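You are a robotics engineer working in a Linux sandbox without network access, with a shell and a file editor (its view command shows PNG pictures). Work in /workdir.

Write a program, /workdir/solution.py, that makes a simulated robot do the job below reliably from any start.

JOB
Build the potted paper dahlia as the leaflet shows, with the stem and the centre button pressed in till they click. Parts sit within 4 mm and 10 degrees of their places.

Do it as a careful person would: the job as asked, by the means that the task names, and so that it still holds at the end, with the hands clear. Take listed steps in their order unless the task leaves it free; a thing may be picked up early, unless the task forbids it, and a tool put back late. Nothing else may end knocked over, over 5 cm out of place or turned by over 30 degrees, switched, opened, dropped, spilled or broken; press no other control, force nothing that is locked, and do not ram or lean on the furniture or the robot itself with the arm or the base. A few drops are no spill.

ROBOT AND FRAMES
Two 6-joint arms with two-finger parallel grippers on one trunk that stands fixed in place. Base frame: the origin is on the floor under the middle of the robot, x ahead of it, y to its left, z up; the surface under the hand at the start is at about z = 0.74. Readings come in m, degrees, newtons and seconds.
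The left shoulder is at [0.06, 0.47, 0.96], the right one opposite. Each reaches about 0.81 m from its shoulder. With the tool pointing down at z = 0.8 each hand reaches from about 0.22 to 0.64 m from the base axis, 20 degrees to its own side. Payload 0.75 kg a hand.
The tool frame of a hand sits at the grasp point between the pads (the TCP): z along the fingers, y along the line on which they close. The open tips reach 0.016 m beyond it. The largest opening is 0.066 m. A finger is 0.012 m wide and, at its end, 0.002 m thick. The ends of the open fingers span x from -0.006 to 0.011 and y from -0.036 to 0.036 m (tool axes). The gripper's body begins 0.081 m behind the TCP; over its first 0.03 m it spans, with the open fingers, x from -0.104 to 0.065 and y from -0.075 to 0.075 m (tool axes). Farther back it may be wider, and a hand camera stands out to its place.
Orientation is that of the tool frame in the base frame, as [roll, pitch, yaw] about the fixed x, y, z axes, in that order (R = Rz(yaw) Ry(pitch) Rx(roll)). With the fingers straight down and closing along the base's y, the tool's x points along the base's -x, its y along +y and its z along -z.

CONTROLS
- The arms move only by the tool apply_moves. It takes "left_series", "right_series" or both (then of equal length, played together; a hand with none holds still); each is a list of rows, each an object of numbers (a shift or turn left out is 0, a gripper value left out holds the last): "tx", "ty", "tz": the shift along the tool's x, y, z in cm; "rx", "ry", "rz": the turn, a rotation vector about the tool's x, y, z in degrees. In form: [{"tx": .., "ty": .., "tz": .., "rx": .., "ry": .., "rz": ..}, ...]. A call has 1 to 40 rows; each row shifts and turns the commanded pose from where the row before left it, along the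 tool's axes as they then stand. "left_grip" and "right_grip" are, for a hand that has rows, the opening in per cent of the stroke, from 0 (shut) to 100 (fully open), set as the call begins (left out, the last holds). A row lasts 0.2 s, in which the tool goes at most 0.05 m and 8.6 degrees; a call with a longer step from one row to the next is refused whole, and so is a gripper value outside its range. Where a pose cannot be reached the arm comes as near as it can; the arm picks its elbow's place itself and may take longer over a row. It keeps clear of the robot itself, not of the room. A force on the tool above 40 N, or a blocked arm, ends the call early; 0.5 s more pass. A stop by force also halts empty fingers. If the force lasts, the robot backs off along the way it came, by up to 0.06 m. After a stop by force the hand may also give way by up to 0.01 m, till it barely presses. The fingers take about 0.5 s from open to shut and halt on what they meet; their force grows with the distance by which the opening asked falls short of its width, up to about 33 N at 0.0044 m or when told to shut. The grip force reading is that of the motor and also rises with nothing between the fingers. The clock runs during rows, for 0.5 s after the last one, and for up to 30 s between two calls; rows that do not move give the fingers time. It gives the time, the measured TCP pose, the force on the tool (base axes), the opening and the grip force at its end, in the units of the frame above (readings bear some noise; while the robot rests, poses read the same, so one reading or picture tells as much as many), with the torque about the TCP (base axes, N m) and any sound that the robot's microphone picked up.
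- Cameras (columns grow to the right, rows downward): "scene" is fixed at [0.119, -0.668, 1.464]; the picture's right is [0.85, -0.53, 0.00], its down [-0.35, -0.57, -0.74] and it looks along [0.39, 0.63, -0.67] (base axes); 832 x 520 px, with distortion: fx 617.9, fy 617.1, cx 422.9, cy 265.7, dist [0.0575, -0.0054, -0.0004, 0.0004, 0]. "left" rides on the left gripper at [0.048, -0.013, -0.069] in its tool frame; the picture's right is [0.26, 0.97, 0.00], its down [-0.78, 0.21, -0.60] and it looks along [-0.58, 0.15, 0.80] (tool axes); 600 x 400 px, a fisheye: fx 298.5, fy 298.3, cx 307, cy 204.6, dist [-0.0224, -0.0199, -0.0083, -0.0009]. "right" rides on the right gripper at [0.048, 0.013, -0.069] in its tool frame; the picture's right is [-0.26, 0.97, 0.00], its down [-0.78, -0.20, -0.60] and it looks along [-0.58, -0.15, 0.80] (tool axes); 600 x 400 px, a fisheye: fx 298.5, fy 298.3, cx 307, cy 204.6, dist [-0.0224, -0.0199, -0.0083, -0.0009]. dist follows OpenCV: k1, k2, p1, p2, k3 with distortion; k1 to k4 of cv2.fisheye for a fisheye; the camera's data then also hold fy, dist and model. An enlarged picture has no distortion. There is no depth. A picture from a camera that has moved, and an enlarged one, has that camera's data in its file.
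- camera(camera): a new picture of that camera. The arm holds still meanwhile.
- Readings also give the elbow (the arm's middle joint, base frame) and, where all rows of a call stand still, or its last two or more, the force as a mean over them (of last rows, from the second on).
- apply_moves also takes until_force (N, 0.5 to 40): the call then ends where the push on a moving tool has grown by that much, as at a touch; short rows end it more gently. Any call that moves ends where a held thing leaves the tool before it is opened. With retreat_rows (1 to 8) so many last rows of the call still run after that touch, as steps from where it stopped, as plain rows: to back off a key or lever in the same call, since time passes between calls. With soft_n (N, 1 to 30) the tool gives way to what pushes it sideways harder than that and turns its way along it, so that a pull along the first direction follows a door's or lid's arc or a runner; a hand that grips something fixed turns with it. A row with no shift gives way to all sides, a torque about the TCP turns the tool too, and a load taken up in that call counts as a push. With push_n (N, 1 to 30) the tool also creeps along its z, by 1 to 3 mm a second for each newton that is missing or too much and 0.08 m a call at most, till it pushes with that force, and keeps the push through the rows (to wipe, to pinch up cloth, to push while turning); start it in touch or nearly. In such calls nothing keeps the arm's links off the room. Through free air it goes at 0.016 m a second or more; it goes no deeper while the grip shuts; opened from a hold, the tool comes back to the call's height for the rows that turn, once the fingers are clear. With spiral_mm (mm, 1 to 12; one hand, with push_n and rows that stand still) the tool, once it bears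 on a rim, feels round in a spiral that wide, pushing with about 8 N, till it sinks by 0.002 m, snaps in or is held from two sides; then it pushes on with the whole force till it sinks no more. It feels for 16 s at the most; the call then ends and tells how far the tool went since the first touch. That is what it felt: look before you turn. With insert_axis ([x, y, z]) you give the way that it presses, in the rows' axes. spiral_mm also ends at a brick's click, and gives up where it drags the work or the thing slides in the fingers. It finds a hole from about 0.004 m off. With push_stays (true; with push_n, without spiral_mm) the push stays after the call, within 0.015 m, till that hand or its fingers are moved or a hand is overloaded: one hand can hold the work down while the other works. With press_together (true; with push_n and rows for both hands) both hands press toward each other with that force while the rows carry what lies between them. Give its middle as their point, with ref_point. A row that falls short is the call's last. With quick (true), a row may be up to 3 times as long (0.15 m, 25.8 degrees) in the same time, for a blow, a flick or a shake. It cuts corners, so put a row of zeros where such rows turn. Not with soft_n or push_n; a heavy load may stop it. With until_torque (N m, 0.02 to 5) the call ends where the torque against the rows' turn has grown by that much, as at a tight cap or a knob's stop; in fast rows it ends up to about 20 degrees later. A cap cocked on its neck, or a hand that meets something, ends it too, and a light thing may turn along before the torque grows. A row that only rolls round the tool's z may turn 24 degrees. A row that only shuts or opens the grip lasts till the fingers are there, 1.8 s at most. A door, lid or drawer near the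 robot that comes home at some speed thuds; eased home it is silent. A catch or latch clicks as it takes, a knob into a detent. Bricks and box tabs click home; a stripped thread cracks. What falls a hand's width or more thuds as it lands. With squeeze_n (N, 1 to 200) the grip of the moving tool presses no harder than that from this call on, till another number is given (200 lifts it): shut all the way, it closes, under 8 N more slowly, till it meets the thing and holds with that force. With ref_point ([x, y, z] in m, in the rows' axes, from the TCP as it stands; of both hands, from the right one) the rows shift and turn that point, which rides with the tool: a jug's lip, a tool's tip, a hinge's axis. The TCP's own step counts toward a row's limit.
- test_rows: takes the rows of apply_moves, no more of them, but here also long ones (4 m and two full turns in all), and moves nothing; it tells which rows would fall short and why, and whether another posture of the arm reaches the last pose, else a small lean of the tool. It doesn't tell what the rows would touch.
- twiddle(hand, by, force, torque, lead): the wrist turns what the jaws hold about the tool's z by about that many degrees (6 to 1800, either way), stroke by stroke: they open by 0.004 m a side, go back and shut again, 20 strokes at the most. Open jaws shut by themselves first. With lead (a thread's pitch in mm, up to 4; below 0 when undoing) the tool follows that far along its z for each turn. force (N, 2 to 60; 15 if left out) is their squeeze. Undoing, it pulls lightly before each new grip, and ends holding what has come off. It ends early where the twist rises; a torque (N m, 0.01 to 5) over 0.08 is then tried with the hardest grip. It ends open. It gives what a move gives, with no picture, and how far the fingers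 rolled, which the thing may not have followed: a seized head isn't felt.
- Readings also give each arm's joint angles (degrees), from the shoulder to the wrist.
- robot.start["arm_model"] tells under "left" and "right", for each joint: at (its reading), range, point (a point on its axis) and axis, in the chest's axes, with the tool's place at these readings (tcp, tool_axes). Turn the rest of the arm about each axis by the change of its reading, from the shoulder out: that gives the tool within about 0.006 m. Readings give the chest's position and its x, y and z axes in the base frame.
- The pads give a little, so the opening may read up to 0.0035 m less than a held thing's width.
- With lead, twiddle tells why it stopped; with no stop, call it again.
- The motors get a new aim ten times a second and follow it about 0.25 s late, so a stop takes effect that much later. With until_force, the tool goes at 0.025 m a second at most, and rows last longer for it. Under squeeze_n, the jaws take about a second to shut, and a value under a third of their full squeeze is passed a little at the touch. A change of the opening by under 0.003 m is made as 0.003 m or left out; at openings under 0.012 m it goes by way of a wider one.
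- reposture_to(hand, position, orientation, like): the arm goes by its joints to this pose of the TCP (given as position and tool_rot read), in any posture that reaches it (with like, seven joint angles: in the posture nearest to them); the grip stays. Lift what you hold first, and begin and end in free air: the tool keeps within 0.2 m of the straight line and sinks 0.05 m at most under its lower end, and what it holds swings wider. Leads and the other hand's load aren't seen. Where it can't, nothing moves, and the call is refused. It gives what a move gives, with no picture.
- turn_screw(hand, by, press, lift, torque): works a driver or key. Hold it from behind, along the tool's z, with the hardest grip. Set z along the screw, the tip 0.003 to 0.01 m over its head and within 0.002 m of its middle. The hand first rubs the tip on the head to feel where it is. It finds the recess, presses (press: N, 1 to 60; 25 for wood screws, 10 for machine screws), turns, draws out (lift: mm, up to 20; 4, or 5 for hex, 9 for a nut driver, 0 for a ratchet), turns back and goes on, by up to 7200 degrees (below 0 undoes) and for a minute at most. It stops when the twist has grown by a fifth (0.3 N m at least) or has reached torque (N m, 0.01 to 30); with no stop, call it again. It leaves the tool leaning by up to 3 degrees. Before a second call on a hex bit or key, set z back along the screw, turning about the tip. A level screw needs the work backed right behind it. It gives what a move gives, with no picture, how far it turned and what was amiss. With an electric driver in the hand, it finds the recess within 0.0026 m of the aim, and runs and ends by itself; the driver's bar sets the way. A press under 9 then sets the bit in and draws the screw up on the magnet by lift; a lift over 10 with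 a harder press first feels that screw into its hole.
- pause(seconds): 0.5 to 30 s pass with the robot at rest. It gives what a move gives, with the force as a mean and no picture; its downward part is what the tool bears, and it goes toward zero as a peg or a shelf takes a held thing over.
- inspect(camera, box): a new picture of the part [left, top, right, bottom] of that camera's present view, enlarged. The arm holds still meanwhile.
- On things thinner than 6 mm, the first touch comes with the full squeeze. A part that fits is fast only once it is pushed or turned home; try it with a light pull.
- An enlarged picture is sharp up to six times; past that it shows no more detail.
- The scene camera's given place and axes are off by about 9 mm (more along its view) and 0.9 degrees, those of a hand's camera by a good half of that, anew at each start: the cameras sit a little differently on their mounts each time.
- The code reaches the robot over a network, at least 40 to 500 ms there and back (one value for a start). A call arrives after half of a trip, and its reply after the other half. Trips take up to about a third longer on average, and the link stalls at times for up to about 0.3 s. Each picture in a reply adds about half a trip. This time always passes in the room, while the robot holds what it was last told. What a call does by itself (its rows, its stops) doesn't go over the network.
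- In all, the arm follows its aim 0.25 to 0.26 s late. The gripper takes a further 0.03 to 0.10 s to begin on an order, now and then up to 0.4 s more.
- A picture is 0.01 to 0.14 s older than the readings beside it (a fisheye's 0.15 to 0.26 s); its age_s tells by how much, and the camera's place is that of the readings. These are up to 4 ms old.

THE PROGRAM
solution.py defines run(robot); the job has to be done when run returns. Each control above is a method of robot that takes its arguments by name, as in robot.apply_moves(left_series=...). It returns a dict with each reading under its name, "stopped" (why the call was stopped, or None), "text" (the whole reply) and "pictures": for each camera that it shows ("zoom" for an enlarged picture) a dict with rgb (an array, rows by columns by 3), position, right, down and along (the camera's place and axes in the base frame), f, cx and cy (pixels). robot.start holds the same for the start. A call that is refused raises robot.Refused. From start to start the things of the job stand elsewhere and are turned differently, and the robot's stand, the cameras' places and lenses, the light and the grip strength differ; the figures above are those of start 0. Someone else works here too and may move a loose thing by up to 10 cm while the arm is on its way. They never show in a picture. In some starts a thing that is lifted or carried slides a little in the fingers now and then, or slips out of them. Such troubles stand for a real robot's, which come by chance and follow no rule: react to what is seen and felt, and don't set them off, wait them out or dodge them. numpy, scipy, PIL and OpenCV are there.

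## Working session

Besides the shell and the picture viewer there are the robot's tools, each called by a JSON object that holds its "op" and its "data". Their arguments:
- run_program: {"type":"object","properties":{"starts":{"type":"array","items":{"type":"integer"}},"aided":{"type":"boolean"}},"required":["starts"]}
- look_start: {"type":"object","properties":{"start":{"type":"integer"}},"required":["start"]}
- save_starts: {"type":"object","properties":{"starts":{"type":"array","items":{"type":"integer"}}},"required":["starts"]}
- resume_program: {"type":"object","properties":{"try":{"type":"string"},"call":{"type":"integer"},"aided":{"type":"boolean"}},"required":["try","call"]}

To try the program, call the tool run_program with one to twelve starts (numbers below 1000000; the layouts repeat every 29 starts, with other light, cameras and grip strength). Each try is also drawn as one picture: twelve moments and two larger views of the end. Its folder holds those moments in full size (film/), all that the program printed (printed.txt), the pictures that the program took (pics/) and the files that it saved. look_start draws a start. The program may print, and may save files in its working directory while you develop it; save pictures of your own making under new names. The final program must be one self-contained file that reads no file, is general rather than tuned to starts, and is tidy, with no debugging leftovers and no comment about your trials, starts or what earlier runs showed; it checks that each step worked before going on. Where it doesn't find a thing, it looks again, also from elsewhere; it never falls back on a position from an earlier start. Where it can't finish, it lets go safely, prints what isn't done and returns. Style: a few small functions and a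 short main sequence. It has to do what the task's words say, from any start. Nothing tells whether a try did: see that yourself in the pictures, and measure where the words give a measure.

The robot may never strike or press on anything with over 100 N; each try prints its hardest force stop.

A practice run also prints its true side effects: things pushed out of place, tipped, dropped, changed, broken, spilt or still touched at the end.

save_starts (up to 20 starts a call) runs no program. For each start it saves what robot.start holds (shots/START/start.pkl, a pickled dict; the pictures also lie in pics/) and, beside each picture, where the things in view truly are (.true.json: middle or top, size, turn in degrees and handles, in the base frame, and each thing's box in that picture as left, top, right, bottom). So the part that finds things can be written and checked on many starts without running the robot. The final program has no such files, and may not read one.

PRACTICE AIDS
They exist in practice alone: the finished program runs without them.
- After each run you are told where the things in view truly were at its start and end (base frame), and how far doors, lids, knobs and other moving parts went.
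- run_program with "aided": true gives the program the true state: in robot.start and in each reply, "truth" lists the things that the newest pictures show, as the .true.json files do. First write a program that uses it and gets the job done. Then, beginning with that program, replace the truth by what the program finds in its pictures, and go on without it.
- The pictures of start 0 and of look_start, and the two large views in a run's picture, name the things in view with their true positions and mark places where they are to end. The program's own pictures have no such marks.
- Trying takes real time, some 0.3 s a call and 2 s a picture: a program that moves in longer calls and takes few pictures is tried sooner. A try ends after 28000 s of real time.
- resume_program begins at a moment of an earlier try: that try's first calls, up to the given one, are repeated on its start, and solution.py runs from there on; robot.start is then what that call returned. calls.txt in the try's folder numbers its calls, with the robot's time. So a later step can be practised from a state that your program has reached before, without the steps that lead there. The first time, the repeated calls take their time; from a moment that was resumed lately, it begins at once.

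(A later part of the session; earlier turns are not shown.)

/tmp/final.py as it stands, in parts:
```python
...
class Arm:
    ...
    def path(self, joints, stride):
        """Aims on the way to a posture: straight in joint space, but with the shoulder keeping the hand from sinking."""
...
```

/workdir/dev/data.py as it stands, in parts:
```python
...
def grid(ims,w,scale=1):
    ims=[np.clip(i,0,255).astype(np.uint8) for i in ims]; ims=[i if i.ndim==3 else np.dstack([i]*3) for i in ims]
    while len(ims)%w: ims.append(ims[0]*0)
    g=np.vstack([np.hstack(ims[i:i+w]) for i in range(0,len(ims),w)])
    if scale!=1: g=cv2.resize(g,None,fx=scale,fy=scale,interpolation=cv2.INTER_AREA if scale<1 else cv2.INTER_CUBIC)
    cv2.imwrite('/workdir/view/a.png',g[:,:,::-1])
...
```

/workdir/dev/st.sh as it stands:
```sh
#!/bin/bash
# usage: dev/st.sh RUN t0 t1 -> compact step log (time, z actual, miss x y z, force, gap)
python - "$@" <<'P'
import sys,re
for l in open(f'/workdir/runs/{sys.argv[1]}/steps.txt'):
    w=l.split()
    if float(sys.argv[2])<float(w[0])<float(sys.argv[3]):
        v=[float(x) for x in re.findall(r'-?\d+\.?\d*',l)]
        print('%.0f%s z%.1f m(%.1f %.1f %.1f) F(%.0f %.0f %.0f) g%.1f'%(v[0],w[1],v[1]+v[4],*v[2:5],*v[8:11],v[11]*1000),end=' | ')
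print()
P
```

{"op": "run_program", "data": {"starts": [116,118,124,125,126,127,129,130,131,132,134,135], "aided": true}}

```text
start 116: the program ran to its end; ended at 2311 s after 1526 calls; force stops 0; side effects: none; picture: runs/044_start116/film.png
truly, at the start (base frame, m): weighted clay pot middle [0.351, -0.052, 0.765], turned -2.0 degrees; felt soil disc middle [0.247, -0.132, 0.745], turned 86.0 degrees; stem sleeve middle [0.457, 0.013, 0.75], turned -96.0 degrees; large leaf pair middle [0.528, 0.186, 0.746], turned 98.0 degrees; stem sleeve middle [0.548, -0.19, 0.75], turned 26.0 degrees; small leaf pair middle [0.447, -0.303, 0.746], turned -60.0 degrees; stem sleeve middle [0.431, 0.137, 0.75], turned 134.0 degrees; star calyx middle [0.284, 0.098, 0.746], turned -65.0 degrees; crimson petal ring middle [0.257, 0.244, 0.745], turned 74.0 degrees; dark pink petal ring middle [0.595, -0.333, 0.746], turned -95.0 degrees; rose pink petal ring middle [0.242, -0.28, 0.748], turned -51.0 degrees; coral petal ring middle [0.43, 0.212, 0.749], turned -1.0 degrees; peach petal ring middle [0.472, -0.137, 0.749], turned 12.0 degrees; cream petal ring middle [0.376, 0.116, 0.749], turned -10.0 degrees; stamen ring middle [0.255, -0.017, 0.745], turned -139.0 degrees; flower stem middle [0.529, 0.032, 0.858], turned 12.0 degrees
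truly, at the end (base frame, m): weighted clay pot middle [0.351, -0.052, 0.765], turned -2.0 degrees; felt soil disc middle [0.351, -0.052, 0.795], turned 48.0 degrees; stem sleeve middle [0.352, -0.052, 0.843], turned -96.0 degrees; large leaf pair middle [0.352, -0.052, 0.827], turned 90.0 degrees; small leaf pair middle [0.351, -0.052, 0.858], turned 0.0 degrees; stem sleeve middle [0.351, -0.052, 0.874], turned 136.0 degrees; crimson petal ring middle [0.352, -0.052, 0.901], turned 90.0 degrees; dark pink petal ring middle [0.351, -0.052, 0.912], turned -46.0 degrees; rose pink petal ring middle [0.352, -0.052, 0.924], turned -91.0 degrees; coral petal ring middle [0.352, -0.052, 0.935], turned 0.0 degrees; peach petal ring middle [0.352, -0.052, 0.945], turned -1.0 degrees; cream petal ring middle [0.352, -0.052, 0.955], turned 24.0 degrees; stamen ring middle [0.351, -0.052, 0.961], turned -111.0 degrees; flower stem middle [0.351, -0.052, 0.866], turned -4.0 degrees; centre button middle [0.351, -0.052, 0.978], turned 83.0 degrees; blue mould lid middle [0.545, -0.44, 0.747], turned -88.0 degrees
The dahlia is built.

start 118: the program ran to its end; ended at 2410 s after 1774 calls; force stops 0; side effects: none; picture: runs/044_start118/film.png
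truly, at the start (base frame, m): weighted clay pot middle [0.509, 0.08, 0.765], turned 152.0 degrees; felt soil disc middle [0.324, -0.068, 0.745], turned -105.0 degrees; stem sleeve middle [0.318, 0.073, 0.75], turned -15.0 degrees; large leaf pair middle [0.475, 0.186, 0.746], turned 5.0 degrees; stem sleeve middle [0.299, 0.162, 0.75], turned 168.0 degrees; small leaf pair middle [0.469, -0.155, 0.746], turned -122.0 degrees; stem sleeve middle [0.354, 0.026, 0.75], turned -41.0 degrees; star calyx middle [0.607, 0.278, 0.746], turned -97.0 degrees; crimson petal ring middle [0.344, 0.32, 0.745], turned -101.0 degrees; dark pink petal ring middle [0.61, -0.178, 0.746], turned 134.0 degrees; rose pink petal ring middle [0.341, -0.178, 0.748], turned -28.0 degrees; coral petal ring middle [0.498, 0.292, 0.749], turned 83.0 degrees; peach petal ring middle [0.581, -0.048, 0.749], turned 8.0 degrees; cream petal ring middle [0.617, 0.052, 0.749], turned -164.0 degrees; stamen ring middle [0.48, -0.058, 0.745], turned 177.0 degrees; flower stem middle [0.633, 0.142, 0.858], turned -22.0 degrees
truly, at the end (base frame, m): weighted clay pot middle [0.509, 0.079, 0.765], turned 153.0 degrees; felt soil disc middle [0.509, 0.079, 0.795], turned -85.0 degrees; stem sleeve middle [0.509, 0.079, 0.811], turned 39.0 degrees; large leaf pair middle [0.509, 0.079, 0.827], turned -31.0 degrees; stem sleeve middle [0.509, 0.079, 0.843], turned -141.0 degrees; small leaf pair middle [0.509, 0.08, 0.858], turned -122.0 degrees; stem sleeve middle [0.509, 0.079, 0.874], turned -82.0 degrees; star calyx middle [0.507, 0.078, 0.89], turned -140.0 degrees; crimson petal ring middle [0.51, 0.079, 0.901], turned -61.0 degrees; dark pink petal ring middle [0.509, 0.079, 0.912], turned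 -136.0 degrees; rose pink petal ring middle [0.509, 0.079, 0.924], turned 5.0 degrees; coral petal ring middle [0.509, 0.079, 0.935], turned 96.0 degrees; peach petal ring middle [0.509, 0.079, 0.945], turned 59.0 degrees; cream petal ring middle [0.509, 0.079, 0.955], turned 170.0 degrees; stamen ring middle [0.51, 0.079, 0.961], turned 174.0 degrees; flower stem middle [0.509, 0.079, 0.866], turned -29.0 degrees
Starting over, because the felt disc is not in its place.
The dahlia is built.

start 124: the program ran to its end; ended at 1846 s after 1550 calls; force stops 0; side effects: none; picture: runs/044_start124/film.png
truly, at the start (base frame, m): weighted clay pot middle [0.38, 0.092, 0.765], turned 6.0 degrees; felt soil disc middle [0.371, -0.028, 0.745], turned -114.0 degrees; stem sleeve middle [0.473, 0.078, 0.75], turned -79.0 degrees; large leaf pair middle [0.622, 0.278, 0.746], turned -102.0 degrees; stem sleeve middle [0.302, 0.038, 0.75], turned 82.0 degrees; small leaf pair middle [0.5, -0.161, 0.746], turned -97.0 degrees; stem sleeve middle [0.298, -0.027, 0.75], turned -159.0 degrees; star calyx middle [0.523, 0.272, 0.746], turned 102.0 degrees; crimson petal ring middle [0.362, 0.319, 0.745], turned -103.0 degrees; dark pink petal ring middle [0.61, -0.141, 0.746], turned 10.0 degrees; rose pink petal ring middle [0.346, -0.16, 0.748], turned -47.0 degrees; coral petal ring middle [0.502, 0.379, 0.749], turned -177.0 degrees; peach petal ring middle [0.487, -0.006, 0.749], turned -87.0 degrees; cream petal ring middle [0.501, 0.139, 0.749], turned -156.0 degrees; stamen ring middle [0.568, 0.039, 0.745], turned 165.0 degrees; flower stem middle [0.673, 0.145, 0.858], turned -12.0 degrees
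truly, at the end (base frame, m): weighted clay pot middle [0.38, 0.092, 0.765], turned 6.0 degrees; felt soil disc middle [0.38, 0.092, 0.795], turned -128.0 degrees; stem sleeve middle [0.381, 0.091, 0.811], turned -45.0 degrees; large leaf pair middle [0.38, 0.092, 0.827], turned -120.0 degrees; stem sleeve middle [0.38, 0.091, 0.874], turned 69.0 degrees; small leaf pair middle [0.38, 0.092, 0.858], turned -28.0 degrees; stem sleeve middle [0.381, 0.092, 0.843], turned 163.0 degrees; crimson petal ring middle [0.38, 0.092, 0.901], turned -91.0 degrees; dark pink petal ring middle [0.38, 0.092, 0.912], turned 14.0 degrees; rose pink petal ring middle [0.38, 0.092, 0.924], turned -12.0 degrees; coral petal ring middle [0.38, 0.092, 0.935], turned 113.0 degrees; peach petal ring middle [0.38, 0.092, 0.945], turned -76.0 degrees; cream petal ring middle [0.38, 0.092, 0.955], turned -143.0 degrees; stamen ring middle [0.38, 0.092, 0.961], turned 158.0 degrees; flower stem middle [0.38, 0.092, 0.866], turned -27.0 degrees; centre button middle [0.38, 0.092, 0.978], turned 177.0 degrees
Starting over, because the coral ring is not in its place.
The dahlia is built.

start 125: the program ran to its end; ended at 2028 s after 1552 calls; force stops 0; side effects: none; picture: runs/044_start125/film.png
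truly, at the start (base frame, m): weighted clay pot middle [0.445, -0.025, 0.765], turned -90.0 degrees; felt soil disc middle [0.403, 0.094, 0.745], turned -108.0 degrees; stem sleeve middle [0.538, -0.048, 0.75], turned 10.0 degrees; large leaf pair middle [0.539, 0.172, 0.746], turned 0.0 degrees; stem sleeve middle [0.56, -0.013, 0.75], turned 124.0 degrees; small leaf pair middle [0.477, -0.346, 0.746], turned 71.0 degrees; stem sleeve middle [0.533, -0.09, 0.75], turned -81.0 degrees; star calyx middle [0.3, -0.014, 0.746], turned 104.0 degrees; crimson petal ring middle [0.352, 0.212, 0.745], turned -92.0 degrees; dark pink petal ring middle [0.631, -0.315, 0.746], turned -5.0 degrees; rose pink petal ring middle [0.284, -0.262, 0.748], turned 22.0 degrees; coral petal ring middle [0.5, 0.267, 0.749], turned -6.0 degrees; peach petal ring middle [0.507, -0.188, 0.749], turned -16.0 degrees; cream petal ring middle [0.492, 0.081, 0.749], turned -90.0 degrees; stamen ring middle [0.392, -0.264, 0.745], turned 164.0 degrees; flower stem middle [0.576, 0.065, 0.858], turned -1.0 degrees
truly, at the end (base frame, m): weighted clay pot middle [0.445, -0.025, 0.765], turned -90.0 degrees; felt soil disc middle [0.446, -0.025, 0.795], turned -149.0 degrees; stem sleeve middle [0.445, -0.025, 0.843], turned 9.0 degrees; large leaf pair middle [0.445, -0.025, 0.827], turned -15.0 degrees; stem sleeve middle [0.445, -0.025, 0.874], turned 146.0 degrees; small leaf pair middle [0.445, -0.025, 0.858], turned 76.0 degrees; stem sleeve middle [0.445, -0.025, 0.811], turned -75.0 degrees; crimson petal ring middle [0.445, -0.025, 0.901], turned -74.0 degrees; dark pink petal ring middle [0.445, -0.026, 0.912], turned 32.0 degrees; rose pink petal ring middle [0.445, -0.026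, 0.924], turned -15.0 degrees; coral petal ring middle [0.445, -0.025, 0.935], turned 5.0 degrees; peach petal ring middle [0.445, -0.025, 0.945], turned -16.0 degrees; cream petal ring middle [0.445, -0.025, 0.955], turned -82.0 degrees; stamen ring middle [0.445, -0.025, 0.961], turned -149.0 degrees; flower stem middle [0.445, -0.025, 0.866], turned -6.0 degrees; centre button middle [0.445, -0.025, 0.978], turned 180.0 degrees
The dahlia is built.

start 126: the program ran to its end; ended at 2665 s after 1801 calls; force stops 0; side effects: none; picture: runs/044_start126/film.png
truly, at the start (base frame, m): weighted clay pot middle [0.494, 0.061, 0.765], turned -91.0 degrees; felt soil disc middle [0.401, 0.107, 0.745], turned -165.0 degrees; stem sleeve middle [0.292, 0.024, 0.75], turned 104.0 degrees; large leaf pair middle [0.647, 0.253, 0.746], turned 106.0 degrees; stem sleeve middle [0.377, -0.041, 0.75], turned 92.0 degrees; small leaf pair middle [0.464, -0.171, 0.746], turned -98.0 degrees; stem sleeve middle [0.331, 0.033, 0.75], turned -142.0 degrees; star calyx middle [0.394, 0.196, 0.746], turned 6.0 degrees; crimson petal ring middle [0.374, 0.312, 0.745], turned -91.0 degrees; dark pink petal ring middle [0.575, -0.193, 0.746], turned -71.0 degrees; rose pink petal ring middle [0.365, -0.165, 0.748], turned -68.0 degrees; coral petal ring middle [0.512, 0.235, 0.749], turned 143.0 degrees; peach petal ring middle [0.443, -0.049, 0.749], turned 93.0 degrees; cream petal ring middle [0.594, 0.049, 0.749], turned -82.0 degrees; stamen ring middle [0.325, -0.268, 0.745], turned 81.0 degrees; flower stem middle [0.618, 0.13, 0.858], turned -3.0 degrees
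truly, at the end (base frame, m): weighted clay pot middle [0.49, 0.064, 0.765], turned -88.0 degrees; felt soil disc middle [0.49, 0.063, 0.795], turned 174.0 degrees; stem sleeve middle [0.49, 0.063, 0.874], turned 135.0 degrees; large leaf pair middle [0.49, 0.063, 0.827], turned 135.0 degrees; stem sleeve middle [0.49, 0.063, 0.811], turned 74.0 degrees; small leaf pair middle [0.49, 0.063, 0.858], turned -135.0 degrees; stem sleeve middle [0.49, 0.063, 0.843], turned -90.0 degrees; crimson petal ring middle [0.49, 0.064, 0.901], turned -75.0 degrees; dark pink petal ring middle [0.49, 0.064, 0.912], turned -89.0 degrees; rose pink petal ring middle [0.49, 0.064, 0.924], turned -80.0 degrees; coral petal ring middle [0.49, 0.063, 0.935], turned 153.0 degrees; peach petal ring middle [0.49, 0.064, 0.945], turned 91.0 degrees; cream petal ring middle [0.648, 0.007, 0.749], turned -83.0 degrees; stamen ring middle [0.325, -0.268, 0.745], turned 81.0 degrees; flower stem middle [0.49, 0.064, 0.866], turned 1.0 degrees; centre button middle [0.535, 0.329, 0.749], turned -49.0 degrees
Starting over, because the cream ring is not in its place.
Starting over, because the left arm was stopped.
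Starting over, because the fingers missed the felt disc.
Starting over, because a part is not held as it should be.
Starting over, because there is no way to the cream ring.
Starting over, because there is no way to the cream ring.
Starting over, because there is no way to the cream ring.
Not done: cream ring, stamen ring, button.

start 127: the program ran to its end; ended at 2399 s after 1749 calls; force stops 0; side effects: none; picture: runs/044_start127/film.png
truly, at the start (base frame, m): weighted clay pot middle [0.454, 0.099, 0.765], turned -14.0 degrees; felt soil disc middle [0.295, -0.104, 0.745], turned -1.0 degrees; stem sleeve middle [0.353, -0.034, 0.75], turned 21.0 degrees; large leaf pair middle [0.599, 0.289, 0.746], turned 1.0 degrees; stem sleeve middle [0.432, -0.009, 0.75], turned 162.0 degrees; small leaf pair middle [0.398, -0.157, 0.746], turned -92.0 degrees; stem sleeve middle [0.332, 0.051, 0.75], turned 152.0 degrees; star calyx middle [0.27, 0.11, 0.746], turned -165.0 degrees; crimson petal ring middle [0.307, 0.269, 0.745], turned -94.0 degrees; dark pink petal ring middle [0.526, -0.204, 0.746], turned 99.0 degrees; rose pink petal ring middle [0.277, -0.273, 0.748], turned 108.0 degrees; coral petal ring middle [0.455, 0.292, 0.749], turned 98.0 degrees; peach petal ring middle [0.543, -0.008, 0.749], turned 86.0 degrees; cream petal ring middle [0.599, 0.193, 0.749], turned 16.0 degrees; stamen ring middle [0.245, -0.005, 0.745], turned -36.0 degrees; flower stem middle [0.56, 0.11, 0.858], turned 17.0 degrees
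truly, at the end (base frame, m): weighted clay pot middle [0.455, 0.099, 0.765], turned -14.0 degrees; felt soil disc middle [0.455, 0.099, 0.795], turned 25.0 degrees; stem sleeve middle [0.455, 0.099, 0.843], turned 43.0 degrees; large leaf pair middle [0.454, 0.099, 0.827], turned 31.0 degrees; stem sleeve middle [0.454, 0.099, 0.811], turned 151.0 degrees; small leaf pair middle [0.455, 0.099, 0.858], turned -59.0 degrees; stem sleeve middle [0.455, 0.099, 0.874], turned -174.0 degrees; crimson petal ring middle [0.455, 0.099, 0.901], turned -58.0 degrees; dark pink petal ring middle [0.455, 0.099, 0.912], turned 169.0 degrees; rose pink petal ring middle [0.455, 0.099, 0.924], turned 105.0 degrees; coral petal ring middle [0.455, 0.099, 0.935], turned 53.0 degrees; peach petal ring middle [0.455, 0.099, 0.945], turned 78.0 degrees; cream petal ring middle [0.454, 0.099, 0.955], turned 9.0 degrees; stamen ring middle [0.454, 0.099, 0.961], turned 32.0 degrees; flower stem middle [0.455, 0.099, 0.866], turned 6.0 degrees; centre button middle [0.455, 0.099, 0.978], turned 153.0 degrees
Starting over, because the part lies turned too far in the fingers.
Starting over, because the left arm was stopped.
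The dahlia is built.

start 129: the program ran to its end; ended at 2082 s after 1595 calls; force stops 0; side effects: none; picture: runs/044_start129/film.png
truly, at the start (base frame, m): weighted clay pot middle [0.477, 0.074, 0.765], turned -104.0 degrees; felt soil disc middle [0.302, 0.202, 0.745], turned 168.0 degrees; stem sleeve middle [0.3, -0.111, 0.75], turned 167.0 degrees; large leaf pair middle [0.603, 0.363, 0.746], turned 37.0 degrees; stem sleeve middle [0.568, 0.038, 0.75], turned 39.0 degrees; small leaf pair middle [0.404, -0.202, 0.746], turned -89.0 degrees; stem sleeve middle [0.383, 0.02, 0.75], turned 83.0 degrees; star calyx middle [0.575, 0.234, 0.746], turned -119.0 degrees; crimson petal ring middle [0.287, 0.322, 0.745], turned -89.0 degrees; dark pink petal ring middle [0.575, -0.189, 0.746], turned -14.0 degrees; rose pink petal ring middle [0.311, -0.197, 0.748], turned 103.0 degrees; coral petal ring middle [0.442, 0.317, 0.749], turned -89.0 degrees; peach petal ring middle [0.515, -0.052, 0.749], turned -32.0 degrees; cream petal ring middle [0.452, 0.203, 0.749], turned -143.0 degrees; stamen ring middle [0.605, -0.004, 0.745], turned 126.0 degrees; flower stem middle [0.609, 0.127, 0.858], turned 3.0 degrees
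truly, at the end (base frame, m): weighted clay pot middle [0.478, 0.074, 0.765], turned -105.0 degrees; felt soil disc middle [0.478, 0.074, 0.795], turned -158.0 degrees; stem sleeve middle [0.477, 0.074, 0.811], turned -171.0 degrees; large leaf pair middle [0.477, 0.073, 0.827], turned -30.0 degrees; stem sleeve middle [0.478, 0.073, 0.843], turned 76.0 degrees; small leaf pair middle [0.478, 0.073, 0.858], turned -121.0 degrees; stem sleeve middle [0.478, 0.074, 0.874], turned 130.0 degrees; star calyx middle [0.476, 0.073, 0.89], turned -139.0 degrees; crimson petal ring middle [0.478, 0.074, 0.901], turned -60.0 degrees; dark pink petal ring middle [0.478, 0.074, 0.912], turned 45.0 degrees; rose pink petal ring middle [0.478, 0.074, 0.924], turned 114.0 degrees; coral petal ring middle [0.478, 0.074, 0.935], turned -83.0 degrees; peach petal ring middle [0.477, 0.074, 0.945], turned -76.0 degrees; cream petal ring middle [0.477, 0.074, 0.955], turned -143.0 degrees; stamen ring middle [0.477, 0.074, 0.961], turned 130.0 degrees; flower stem middle [0.478, 0.074, 0.866], turned 8.0 degrees
Starting over, because the sleeve is not in its place.
The dahlia is built.

start 130: the program ran to its end; ended at 1772 s after 1543 calls; force stops 0; side effects: none; picture: runs/044_start130/film.png
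truly, at the start (base frame, m): weighted clay pot middle [0.46, -0.068, 0.765], turned -85.0 degrees; felt soil disc middle [0.329, -0.143, 0.745], turned -137.0 degrees; stem sleeve middle [0.297, -0.207, 0.75], turned 144.0 degrees; large leaf pair middle [0.583, 0.167, 0.746], turned -103.0 degrees; stem sleeve middle [0.572, 0.051, 0.75], turned -12.0 degrees; small leaf pair middle [0.413, -0.225, 0.746], turned -94.0 degrees; stem sleeve middle [0.464, -0.144, 0.75], turned -64.0 degrees; star calyx middle [0.35, 0.033, 0.746], turned -170.0 degrees; crimson petal ring middle [0.304, 0.156, 0.745], turned 15.0 degrees; dark pink petal ring middle [0.523, -0.331, 0.746], turned -160.0 degrees; rose pink petal ring middle [0.278, -0.336, 0.748], turned 95.0 degrees; coral petal ring middle [0.465, 0.167, 0.749], turned 53.0 degrees; peach petal ring middle [0.592, -0.191, 0.749], turned 42.0 degrees; cream petal ring middle [0.466, 0.054, 0.749], turned 49.0 degrees; stamen ring middle [0.49, -0.204, 0.745], turned 95.0 degrees; flower stem middle [0.584, -0.008, 0.858], turned 31.0 degrees
truly, at the end (base frame, m): weighted clay pot middle [0.46, -0.068, 0.765], turned -85.0 degrees; felt soil disc middle [0.461, -0.068, 0.795], turned -169.0 degrees; stem sleeve middle [0.461, -0.069, 0.811], turned 97.0 degrees; large leaf pair middle [0.46, -0.068, 0.827], turned -150.0 degrees; stem sleeve middle [0.46, -0.069, 0.874], turned -7.0 degrees; small leaf pair middle [0.46, -0.068, 0.858], turned -58.0 degrees; stem sleeve middle [0.46, -0.068, 0.843], turned -76.0 degrees; crimson petal ring middle [0.461, -0.068, 0.901], turned 2.0 degrees; dark pink petal ring middle [0.461, -0.068, 0.912], turned -164.0 degrees; rose pink petal ring middle [0.461, -0.068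, 0.924], turned 67.0 degrees; coral petal ring middle [0.461, -0.068, 0.935], turned 87.0 degrees; peach petal ring middle [0.46, -0.068, 0.945], turned 76.0 degrees; cream petal ring middle [0.46, -0.068, 0.955], turned 99.0 degrees; stamen ring middle [0.46, -0.068, 0.961], turned 128.0 degrees; flower stem middle [0.46, -0.068, 0.866], turned 22.0 degrees; centre button middle [0.46, -0.068, 0.978], turned -114.0 degrees
Starting over, because the stamen ring is not in its place.
The dahlia is built.

start 131: the program ran to its end; ended at 2627 s after 1740 calls; force stops 0; side effects: none; picture: runs/044_start131/film.png
truly, at the start (base frame, m): weighted clay pot middle [0.492, 0.077, 0.765], turned -95.0 degrees; felt soil disc middle [0.448, -0.037, 0.745], turned -113.0 degrees; stem sleeve middle [0.556, 0.167, 0.75], turned -51.0 degrees; large leaf pair middle [0.633, 0.287, 0.746], turned -80.0 degrees; stem sleeve middle [0.394, 0.194, 0.75], turned -97.0 degrees; small leaf pair middle [0.464, -0.156, 0.746], turned -67.0 degrees; stem sleeve middle [0.4, 0.101, 0.75], turned 16.0 degrees; star calyx middle [0.311, 0.188, 0.746], turned -109.0 degrees; crimson petal ring middle [0.339, 0.336, 0.745], turned -90.0 degrees; dark pink petal ring middle [0.624, -0.168, 0.746], turned 28.0 degrees; rose pink petal ring middle [0.342, -0.212, 0.748], turned -5.0 degrees; coral petal ring middle [0.485, 0.308, 0.749], turned -116.0 degrees; peach petal ring middle [0.33, 0.019, 0.749], turned 90.0 degrees; cream petal ring middle [0.491, 0.174, 0.749], turned -157.0 degrees; stamen ring middle [0.535, -0.044, 0.745], turned 50.0 degrees; flower stem middle [0.64, 0.064, 0.858], turned 11.0 degrees
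truly, at the end (base frame, m): weighted clay pot middle [0.492, 0.077, 0.765], turned -95.0 degrees; felt soil disc middle [0.492, 0.076, 0.795], turned -103.0 degrees; stem sleeve middle [0.492, 0.077, 0.811], turned -48.0 degrees; large leaf pair middle [0.492, 0.076, 0.827], turned -106.0 degrees; small leaf pair middle [0.492, 0.077, 0.858], turned -17.0 degrees; stem sleeve middle [0.492, 0.077, 0.843], turned 4.0 degrees; crimson petal ring middle [0.492, 0.076, 0.901], turned -76.0 degrees; dark pink petal ring middle [0.492, 0.077, 0.912], turned 120.0 degrees; rose pink petal ring middle [0.492, 0.077, 0.924], turned -33.0 degrees; coral petal ring middle [0.492, 0.076, 0.935], turned -160.0 degrees; peach petal ring middle [0.492, 0.077, 0.945], turned 118.0 degrees; cream petal ring middle [0.492, 0.076, 0.955], turned -127.0 degrees; stamen ring middle [0.492, 0.077, 0.961], turned 98.0 degrees; flower stem middle [0.492, 0.077, 0.866], turned 3.0 degrees; centre button middle [0.492, 0.077, 0.978], turned -56.0 degrees
Starting over, because the dark pink ring is not in its place.
The dahlia is built.

start 132: the program ran to its end; ended at 1950 s after 1679 calls; force stops 0; side effects: none; picture: runs/044_start132/film.png
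truly, at the start (base frame, m): weighted clay pot middle [0.445, 0.125, 0.765], turned -90.0 degrees; felt soil disc middle [0.295, 0.091, 0.745], turned 179.0 degrees; stem sleeve middle [0.376, 0.171, 0.75], turned -13.0 degrees; large leaf pair middle [0.592, 0.316, 0.746], turned 120.0 degrees; stem sleeve middle [0.272, 0.147, 0.75], turned -116.0 degrees; small leaf pair middle [0.601, -0.04, 0.746], turned -96.0 degrees; stem sleeve middle [0.458, -0.041, 0.75], turned 128.0 degrees; star calyx middle [0.559, 0.096, 0.746], turned 83.0 degrees; crimson petal ring middle [0.291, 0.375, 0.745], turned -87.0 degrees; dark pink petal ring middle [0.498, -0.145, 0.746], turned -103.0 degrees; rose pink petal ring middle [0.266, -0.032, 0.748], turned 91.0 degrees; coral petal ring middle [0.445, 0.404, 0.749], turned -17.0 degrees; peach petal ring middle [0.527, 0.008, 0.749], turned -3.0 degrees; cream petal ring middle [0.451, 0.295, 0.749], turned 83.0 degrees; stamen ring middle [0.465, -0.001, 0.745], turned 180.0 degrees; flower stem middle [0.626, 0.183, 0.858], turned 0.0 degrees
truly, at the end (base frame, m): weighted clay pot middle [0.445, 0.125, 0.765], turned -90.0 degrees; felt soil disc middle [0.445, 0.124, 0.795], turned -138.0 degrees; large leaf pair middle [0.445, 0.125, 0.827], turned 90.0 degrees; small leaf pair middle [0.445, 0.124, 0.858], turned 0.0 degrees; stem sleeve middle [0.445, 0.125, 0.874], turned 119.0 degrees; star calyx middle [0.443, 0.127, 0.89], turned 126.0 degrees; crimson petal ring middle [0.446, 0.124, 0.901], turned -60.0 degrees; dark pink petal ring middle [0.445, 0.125, 0.912], turned -104.0 degrees; rose pink petal ring middle [0.445, 0.125, 0.924], turned 126.0 degrees; coral petal ring middle [0.446, 0.125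, 0.935], turned -72.0 degrees; peach petal ring middle [0.445, 0.125, 0.945], turned 45.0 degrees; cream petal ring middle [0.445, 0.125, 0.955], turned 66.0 degrees; stamen ring middle [0.445, 0.125, 0.961], turned 156.0 degrees; flower stem middle [0.445, 0.125, 0.866], turned -19.0 degrees; centre button middle [0.445, 0.125, 0.978], turned -106.0 degrees
The dahlia is built.

start 134: the program ran to its end; ended at 1659 s after 1439 calls; force stops 0; side effects: none; picture: runs/044_start134/film.png
truly, at the start (base frame, m): weighted clay pot middle [0.461, 0.056, 0.765], turned -80.0 degrees; felt soil disc middle [0.332, -0.092, 0.745], turned 124.0 degrees; stem sleeve middle [0.429, -0.086, 0.75], turned -52.0 degrees; large leaf pair middle [0.595, 0.244, 0.746], turned -92.0 degrees; stem sleeve middle [0.517, 0.168, 0.75], turned 46.0 degrees; small leaf pair middle [0.405, -0.226, 0.746], turned -101.0 degrees; stem sleeve middle [0.293, -0.015, 0.75], turned -12.0 degrees; star calyx middle [0.336, 0.145, 0.746], turned -103.0 degrees; crimson petal ring middle [0.291, 0.259, 0.745], turned -93.0 degrees; dark pink petal ring middle [0.519, -0.233, 0.746], turned 115.0 degrees; rose pink petal ring middle [0.278, -0.202, 0.748], turned -18.0 degrees; coral petal ring middle [0.478, 0.263, 0.749], turned 101.0 degrees; peach petal ring middle [0.598, -0.071, 0.749], turned -103.0 degrees; cream petal ring middle [0.304, 0.068, 0.749], turned -101.0 degrees; stamen ring middle [0.299, -0.289, 0.745], turned -19.0 degrees; flower stem middle [0.582, 0.078, 0.858], turned -11.0 degrees
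truly, at the end (base frame, m): weighted clay pot middle [0.462, 0.056, 0.765], turned -80.0 degrees; felt soil disc middle [0.462, 0.055, 0.795], turned 141.0 degrees; stem sleeve middle [0.462, 0.055, 0.811], turned -39.0 degrees; large leaf pair middle [0.462, 0.056, 0.827], turned -118.0 degrees; stem sleeve middle [0.462, 0.056, 0.843], turned 38.0 degrees; small leaf pair middle [0.462, 0.056, 0.858], turned -27.0 degrees; stem sleeve middle [0.462, 0.056, 0.874], turned 21.0 degrees; star calyx middle [0.462, 0.054, 0.89], turned -82.0 degrees; crimson petal ring middle [0.462, 0.056, 0.901], turned -58.0 degrees; dark pink petal ring middle [0.462, 0.056, 0.912], turned 107.0 degrees; rose pink petal ring middle [0.462, 0.056, 0.924], turned -46.0 degrees; coral petal ring middle [0.462, 0.056, 0.935], turned 48.0 degrees; peach petal ring middle [0.462, 0.056, 0.945], turned -73.0 degrees; cream petal ring middle [0.462, 0.056, 0.955], turned -94.0 degrees; stamen ring middle [0.462, 0.056, 0.961], turned -27.0 degrees; flower stem middle [0.462, 0.056, 0.866], turned -30.0 degrees
The dahlia is built.

start 135: the program ran to its end; ended at 1941 s after 1487 calls; force stops 0; side effects: none; picture: runs/044_start135/film.png
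truly, at the start (base frame, m): weighted clay pot middle [0.365, 0.005, 0.765], turned 94.0 degrees; felt soil disc middle [0.211, -0.026, 0.745], turned -91.0 degrees; stem sleeve middle [0.406, -0.163, 0.75], turned 0.0 degrees; large leaf pair middle [0.553, 0.21, 0.746], turned -84.0 degrees; stem sleeve middle [0.262, -0.073, 0.75], turned 7.0 degrees; small leaf pair middle [0.292, -0.121, 0.746], turned 1.0 degrees; stem sleeve middle [0.494, -0.073, 0.75], turned 31.0 degrees; star calyx middle [0.208, 0.066, 0.746], turned -13.0 degrees; crimson petal ring middle [0.254, 0.236, 0.745], turned -86.0 degrees; dark pink petal ring middle [0.496, -0.19, 0.746], turned -175.0 degrees; rose pink petal ring middle [0.244, -0.252, 0.748], turned 167.0 degrees; coral petal ring middle [0.443, 0.296, 0.749], turned -109.0 degrees; peach petal ring middle [0.501, -0.006, 0.749], turned -99.0 degrees; cream petal ring middle [0.317, 0.116, 0.749], turned -114.0 degrees; stamen ring middle [0.273, -0.002, 0.745], turned 6.0 degrees; flower stem middle [0.481, 0.099, 0.858], turned 4.0 degrees
truly, at the end (base frame, m): weighted clay pot middle [0.366, 0.005, 0.765], turned 94.0 degrees; felt soil disc middle [0.366, 0.004, 0.795], turned -157.0 degrees; stem sleeve middle [0.366, 0.005, 0.843], turned 22.0 degrees; large leaf pair middle [0.366, 0.005, 0.827], turned -158.0 degrees; stem sleeve middle [0.366, 0.005, 0.874], turned -8.0 degrees; small leaf pair middle [0.366, 0.005, 0.858], turned -13.0 degrees; stem sleeve middle [0.365, 0.005, 0.811], turned 55.0 degrees; star calyx middle [0.366, 0.007, 0.89], turned 78.0 degrees; crimson petal ring middle [0.366, 0.005, 0.901], turned -43.0 degrees; dark pink petal ring middle [0.366, 0.005, 0.912], turned -177.0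 degrees; rose pink petal ring middle [0.366, 0.005, 0.924], turned 112.0 degrees; coral petal ring middle [0.366, 0.004, 0.935], turned -120.0 degrees; peach petal ring middle [0.366, 0.005, 0.945], turned -106.0 degrees; cream petal ring middle [0.366, 0.005, 0.955], turned -80.0 degrees; stamen ring middle [0.366, 0.005, 0.961], turned 27.0 degrees; flower stem middle [0.366, 0.005, 0.866], turned -11.0 degrees
The dahlia is built.
```

```bash
cd /workdir && cat dev/t50.py; python dev/t50.py runs/044_*; grep -h -n "MISHAP\|REPLY" runs/044_*/out.txt | grep -v "None snap" | head -60
```

```text
# last true yaw of each part on the stem, against the large leaves
import sys,glob,pickle,numpy as np
N=['large leaf pair','small leaf pair','star calyx','crimson petal ring','dark pink petal ring','rose pink petal ring','coral petal ring','peach petal ring','cream petal ring']
for d in sys.argv[1:]:
    last={}; when={}
    for f in sorted(glob.glob(d+'/v/*.truth')):
        T=pickle.load(open(f,'rb')); T=T['things'] if isinstance(T,dict) else T
        for x in T:
            if x['name'] in N: last[x['name']]=x; when[x['name']]=f[-9:-6]
    if not all(n in last and last[n]['centre'][2]>.8 for n in N): print(d,'incomplete'); continue
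    v=[last[n]['yaw'] for n in N]
    print(d[5:],[round((x-v[0]-t+p/2)%p-p/2) for x,t,p in zip(v[1:],(90,0,0,15,0,18,0,22.5),(180,36,30,30,36,36,45,45))],[when[n] for n in N])
044_start116 [0, 0, 0, -1, -1, 1, -1, 2] ['132', '132', '132', '132', '132', '132', '132', '132', '132']
044_start118 [-1, -1, 0, 0, 0, 0, 0, -2] ['161', '161', '161', '161', '161', '161', '161', '161', '161']
044_start124 [2, -1, -1, -1, 0, -1, -1, 0] ['152', '152', '152', '152', '152', '152', '152', '152', '152']
044_start125 [0, -2, 1, 2, 0, 2, -1, 0] ['134', '134', '134', '134', '134', '134', '134', '134', '134']
runs/044_start126 incomplete
044_start127 [0, 3, 1, 3, 2, 4, 2, 0] ['183', '183', '183', '183', '183', '183', '183', '183', '183']
044_start129 [-1, -1, 0, 0, 0, 2, 0, 0] ['152', '152', '152', '152', '152', '152', '152', '152', '152']
044_start130 [2, 5, 2, 2, 2, 3, 1, 2] ['152', '152', '152', '152', '152', '152', '152', '152', '152']
044_start131 [-1, 0, 0, 1, 1, 0, -1, 2] ['160', '160', '160', '160', '160', '160', '160', '160', '160']
044_start132 [0, 0, 0, 1, 0, 0, 0, -2] ['141', '141', '141', '141', '141', '141', '141', '141', '141']
044_start134 [0, 0, 0, -1, -1, 2, -1, 0] ['129', '129', '129', '129', '129', '129', '129', '129', '129']
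044_start135 [55, -16, -5, -4, -18, -16, 7, 10] ['132', '132', '132', '132', '132', '132', '132', '132', '132']
48:473 REPLY None thud
43:369 MISHAP the felt disc is not in its place
78:623 REPLY None thud
46:339 REPLY None thud
57:441 REPLY None thud
165:1252 MISHAP the coral ring is not in its place
27:145 MISHAP the cream ring is not in its place
65:484 REPLY stopped in row 1 (left hand): the held thing left the tool; the commanded pose is now the measured one thud
66:485 MISHAP the left arm was stopped
92:690 MISHAP the fingers missed the felt disc
119:870 MISHAP a part is not held as it should be
156:1227 REPLY None thud
294:2452 MISHAP there is no way to the cream ring
300:2550 MISHAP there is no way to the cream ring
306:2654 MISHAP there is no way to the cream ring
45:342 REPLY None thud
192:1612 MISHAP the part lies turned too far in the fingers
223:1962 REPLY stopped in row 3 (left hand): the held thing left the tool; the commanded pose is now the measured one None
224:1963 MISHAP the left arm was stopped
51:457 REPLY None thud
78:704 MISHAP the sleeve is not in its place
44:291 REPLY None thud
202:1466 MISHAP the stamen ring is not in its place
49:474 REPLY None thud
149:1585 MISHAP the dark pink ring is not in its place
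51:427 REPLY None thud
45:302 REPLY None thud
48:416 REPLY None thud
```

```bash
cd /workdir && grep -n "===\|seated\|MISHAP\|REPLY\|gripped" runs/044_start135/out.txt | cut -c1-200; sed -n 1,22p runs/044_start135/out.txt
```

```text
32:218 REPLY None snap
34:233 === relocate stamen ring right 91.06 30 1.809 [0.26 0.03 0.75] 97 30
36:277 gripped 0.0224 [ 0.58 -0.41  0.15]
38:319 === thread felt disc right 151.1 30 85.66 30 1.111 0.0125
41:366 gripped 0.0502 [1.38 0.4  0.05]
48:416 REPLY None thud
49:422 === thread sleeve right 76.83 30 85.5 30 0.0897 0.0125
52:465 gripped 0.0137 [ 0.42 -0.46  0.56]
59:522 === thread large leaves left 6.861 30 -27.6 30 0.1287 0.0125
62:576 gripped 0.0156 [ 0.66 -0.96  0.45]
71:641 === thread sleeve right 2.931 30 27.78 30 0.5855 0.0125
73:663 043_seated name large leaves turn 60 off 16 T TRUE large [366   5 827] yaw -158.0 tilt 0
75:700 gripped 0.0137 [ 0.46  2.61 -0.03]
82:760 === thread small leaves right 111.7 30 97.61 30 0.389 0.1625
84:774 049_seated name large leaves turn 76 off 0 T TRUE large [366   5 827] yaw -158.0 tilt 0
86:811 gripped 0.0144 [ 0.01 -0.67 -0.62]
95:866 === thread sleeve right 100.6 30 85.5 30 0.6862 0.0125
97:872 057_seated name large leaves turn 76 off 0 T TRUE large [366   5 827] yaw -158.0 tilt 0
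98:872 058_seated name small leaves turn 166 off -0.5 T TRUE small [366   5 859] yaw -13.0 tilt 1
100:910 gripped 0.0133 [-0.01  0.08 -0.68]
107:970 === thread calyx left -158.8 30 -70.62 30 1.531 0.175
109:989 064_seated name large leaves turn 76 off 1 T TRUE large [366   5 827] yaw -158.0 tilt 0
111:1028 gripped 0.0171 [ 1.14 -2.06  0.29]
120:1088 === thread crimson ring left -115 30 -70.58 30 0.4625 0.175
122:1094 072_seated name large leaves turn 77 off -0.5 T TRUE large [366   5 827] yaw -158.0 tilt 0
123:1094 073_seated name calyx turn 76.5 off 0.5 T TRUE calyx [366   7 891] yaw 78.0 tilt 0
125:1131 gripped 0.0167 [ 1.92 -1.29  1.16]
136:1198 === thread dark pink ring right 79.05 30 76.8 30 0.2375 0.1
138:1212 081_seated name crimson ring turn 76.5 off -0.3601 T TRUE crimson [366   5 901] yaw -43.0 tilt 0
140:1249 gripped 0.0167 [0.97 0.37 1.06]
149:1304 === thread rose pink ring right 123.2 30 70.53 30 0.575 0.175
151:1311 089_seated name dark pink ring turn 91.5 off 1.923 T TRUE dark [366   5 913] yaw -177.0 tilt 0
153:1348 gripped 0.0175 [2.46 2.05 1.08]
162:1402 === thread coral ring left -77.69 30 -88.62 30 0.3125 0.05
164:1416 097_seated name rose pink ring turn 76.5 off -0.6111 T TRUE rose [365   5 924] yaw 112.0 tilt 0
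166:1454 gripped 0.0171 [ 1.42 -1.29  1.06]
175:1504 === thread peach ring right 95.89 30 91.78 30 0.275 0.0875
177:1517 105_seated name coral ring turn 94.5 off 2.6 T TRUE coral [366   5 935] yaw -120.0 tilt 0
179:1558 gripped 0.0167 [0.01 2.3  0.55]
191:1634 === thread cream ring left -109.9 30 -76.58 30 0.35 0.1
193:1648 115_seated name peach ring turn 76.5 off -3.531 T TRUE peach [366   5 945] yaw -106.0 tilt 0
195:1689 gripped 0.0171 [ 1.49 -1.29  1.54]
204:1745 === thread stamen ring left -97.67 40 -85.61 40 1.849 0.6792
206:1752 123_seated name cream ring turn 99 off -0.3639 T TRUE cream [366   5 955] yaw -80.0 tilt 0
208:1789 gripped 0.0209 [ 0.18 -0.26  0.54]
215:1836 === thread button left -76.63 30 -85.58 30 0.2 0.0125
218:1880 gripped 0.0179 [ 0.67 -0.06 -0.02]
224:1927 REPLY None snap
88 readings [ 47.85 -12.61 -69.48] [-0.09  0.96 -0.11]
88 readings [ 47.85  12.75 -69.56] [ 0.37 -0.23  0.15]
88 calibration 0.435
88 survey [0.37 0.   0.79] [0.49 0.09 0.74] 
   pot [368.87   0.66 787.  ] 0 32 
   sleeve [496.57 -79.22 760.  ] 0 28 
   sleeve [263.32 -77.   760.  ] 0 25 
   small leaves [ 294.95 -125.51  752.  ] 0 25 
   stamen ring [275.79  -5.93 749.  ] 0 23 
   sleeve [ 407.5  -168.66  760.  ] 0 20 
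   calyx [209.49  63.87 752.  ] -13 19 
   dark pink ring [ 497.42 -196.13  750.  ] 5 16 
   button [496.88 190.33 758.  ] 0 13 
   coral ring [449.24 291.08 750.  ] -1 12 
   cream ring [321.39 112.02 750.  ] 21 11 
   peach ring [504.13 -11.86 750.  ] -10 11 
   crimson ring [259.34 232.5  750.  ] 3 9 
   rose pink ring [ 245.3  -255.51  750.  ] -14 9 
   felt disc [211.47 -28.8  751.  ] 0 8 
   large leaves [556.88 204.26 752.  ] -84 7
88 side [496.58 -78.82 747.  ] [11.34 13.35] 86.48 16
88 side [264.15 -76.67 747.  ] [11.05 12.5 ] 76.73 16
```

View /workdir/runs/044_start135/film.png

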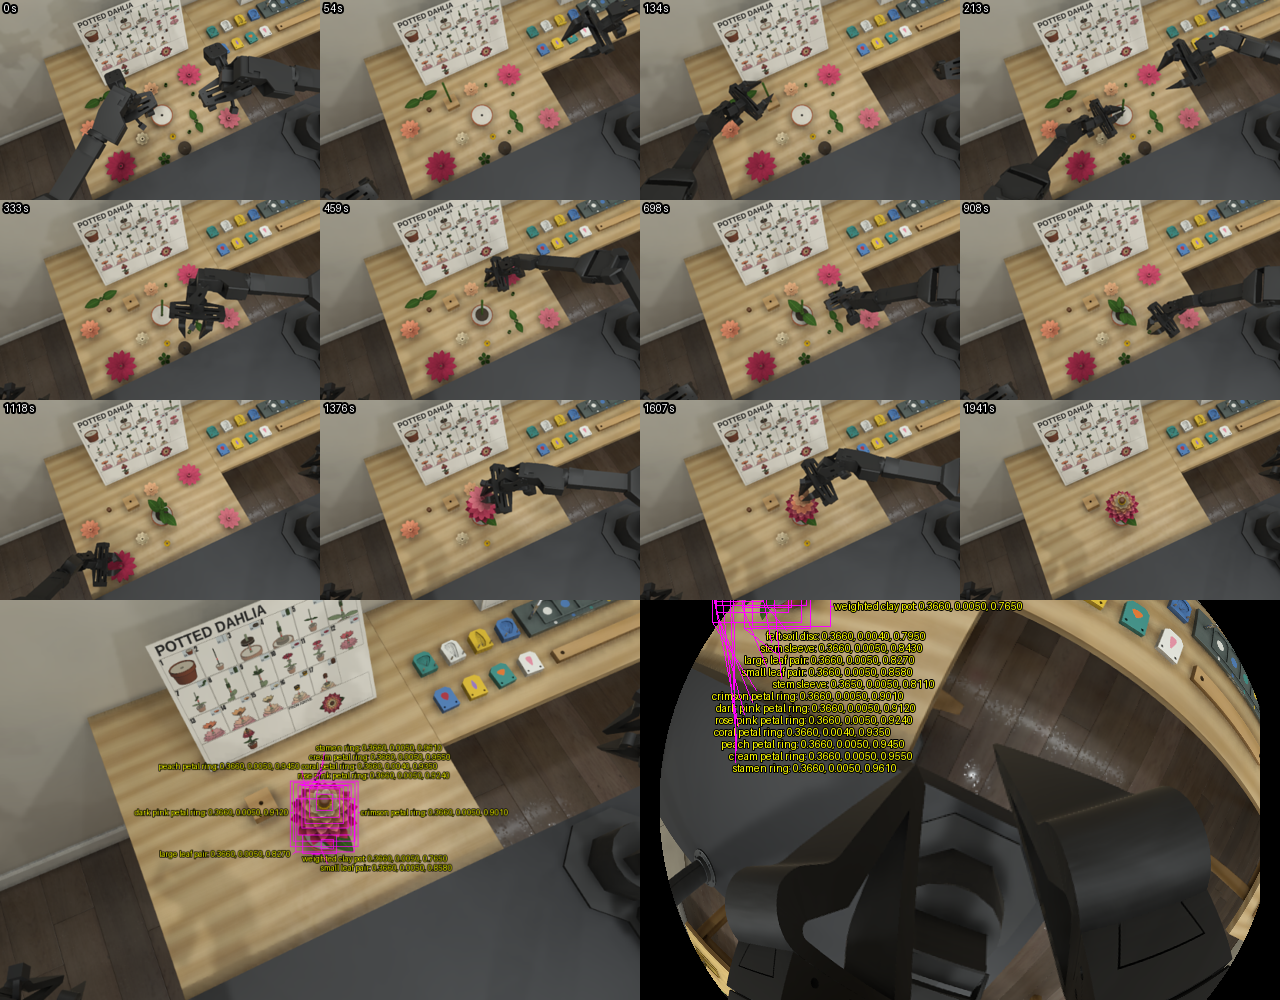

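```bash
cd /workdir && sed -n 59,74p runs/044_start135/out.txt | cut -c1-220; dev/st.sh 044_start135 610 645; python - <<'EOF'
import sys; sys.path.insert(0,'dev'); from data import *
fs=[sorted(glob.glob(f'runs/044_start135/v/{n:03d}_*.png'))[0] for n in (39,40,41,42,43,49,57,58)]
print(fs); grid([cv2.resize(cv2.imread(f)[:,:,::-1],(330,330)) for f in fs],4)
EOF
```

```text
522 === thread large leaves left 6.861 30 -27.6 30 0.1287 0.0125
541 035_top shows 1.401 off [-1.7  2.2  0. ]
564 036_hover name large leaves shows 2.253 off [ 0.33 -0.26 -0.78] T TRUE large [553 210 746] yaw -84.0 tilt 0
576 gripped 0.0156 [ 0.66 -0.96  0.45]
581 037_hold shows 2.154 through 1.701 moved [ 0.48 -1.08  0.38] at [ 6.01  0.19 -5.68] T TRUE large [551 210 784] yaw -84.0 tilt 0
581 038_petals turn -84.59 off 0 T TRUE large [551 210 785] yaw -84.0 tilt 0
589 turn -119 240 0.01634
601 039_hold shows 2.113 through 1.596 moved [-0.   -0.01 -0.07] at [ 5.98  0.2  -5.62] T TRUE large [365   4 993] yaw -120.0 tilt 2
601 040_petals turn -120.1 off -0.5 T TRUE large [365   4 993] yaw -120.0 tilt 2
619 entry [ 0.02 -0.55  0.19]
622 041_in shows 1.492 T TRUE large [366   5 971] yaw -119.0 tilt 2
632 release True -0.3227 [ 0.21 -0.18  0.34]
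641 === thread sleeve right 2.931 30 27.78 30 0.5855 0.0125
661 042_top shows 1.389 off [ 0.8 -1.9  0. ]
663 043_seated name large leaves turn 60 off 16 T TRUE large [366   5 827] yaw -158.0 tilt 0
688 044_hover name sleeve shows 2.208 off [-1.02  0.4  -1.32] T TRUE sleeve [ 406 -163  750] yaw 0.0 tilt 0
611l z984.2 m(-0.0 1.5 -0.5) F(-2 5 -1) g15.6 | 612l z984.4 m(-0.0 1.4 -0.3) F(-2 4 -2) g15.6 | 614l z983.2 m(0.6 0.6 2.0) F(-2 0 1) g15.6 | 615l z981.3 m(0.9 -0.7 2.3) F(-1 1 0) g15.6 | 617l z978.3 m(0.7 -0.8 1.0) F(1 -2 2) g15.6 | 618l z977.0 m(0.5 -1.1 1.4) F(2 -2 2) g15.6 | 619l z974.9 m(0.0 -0.6 0.2) F(1 -3 2) g15.6 | 620l z972.8 m(0.1 0.0 0.1) F(2 -2 2) g15.6 | 621l z972.4 m(0.2 -0.4 1.3) F(2 -2 2) g15.6 | 622l z969.1 m(-0.1 -0.1 0.4) F(0 -2 3) g15.6 | 624l z947.1 m(0.0 -0.1 3.5) F(1 -2 2) g15.6 | 625l z929.2 m(-0.6 0.8 2.9) F(1 -2 1) g15.6 | 626l z916.8 m(-0.3 -0.8 1.8) F(0 0 2) g15.6 | 627l z908.6 m(0.1 -1.4 1.3) F(0 -0 2) g15.6 | 628l z903.1 m(-0.7 -0.3 1.0) F(0 -2 1) g15.6 | 629l z898.6 m(-0.4 -0.3 -0.1) F(0 -2 2) g15.6 | 630l z895.6 m(-0.4 0.3 -0.8) F(-1 1 2) g15.6 | 630l z894.4 m(-0.5 0.3 -0.3) F(-0 -1 2) g15.6 | 632l z893.4 m(-0.3 0.1 0.4) F(0 -1 1) g15.6 | 632l z892.0 m(0.2 -0.2 0.3) F(1 -1 2) g15.6 | 635l z892.6 m(-0.7 0.5 -3.4) F(0 -0 -3) g25.5 | 636l z899.5 m(-0.1 0.6 -2.5) F(1 0 -3) g25.5 | 637l z910.5 m(-0.0 -0.6 -1.5) F(-0 -1 -3) g25.5 | 638l z930.6 m(0.1 -0.5 -1.4) F(1 -1 -3) g25.5 | 639l z972.4 m(0.3 -0.2 0.4) F(-0 -0 -3) g25.5 | 641l z1024.7 m(-0.2 -0.2 -0.3) F(0 -0 -3) g25.5 | 
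['runs/044_start135/v/039_hold.png', 'runs/044_start135/v/040_petals.png', 'runs/044_start135/v/041_in.png', 'runs/044_start135/v/042_top.png', 'runs/044_start135/v/043_seated.png', 'runs/044_start135/v/049_seated.png', 'runs/044_start135/v/057_seated.png', 'runs/044_start135/v/058_seated.png']
```

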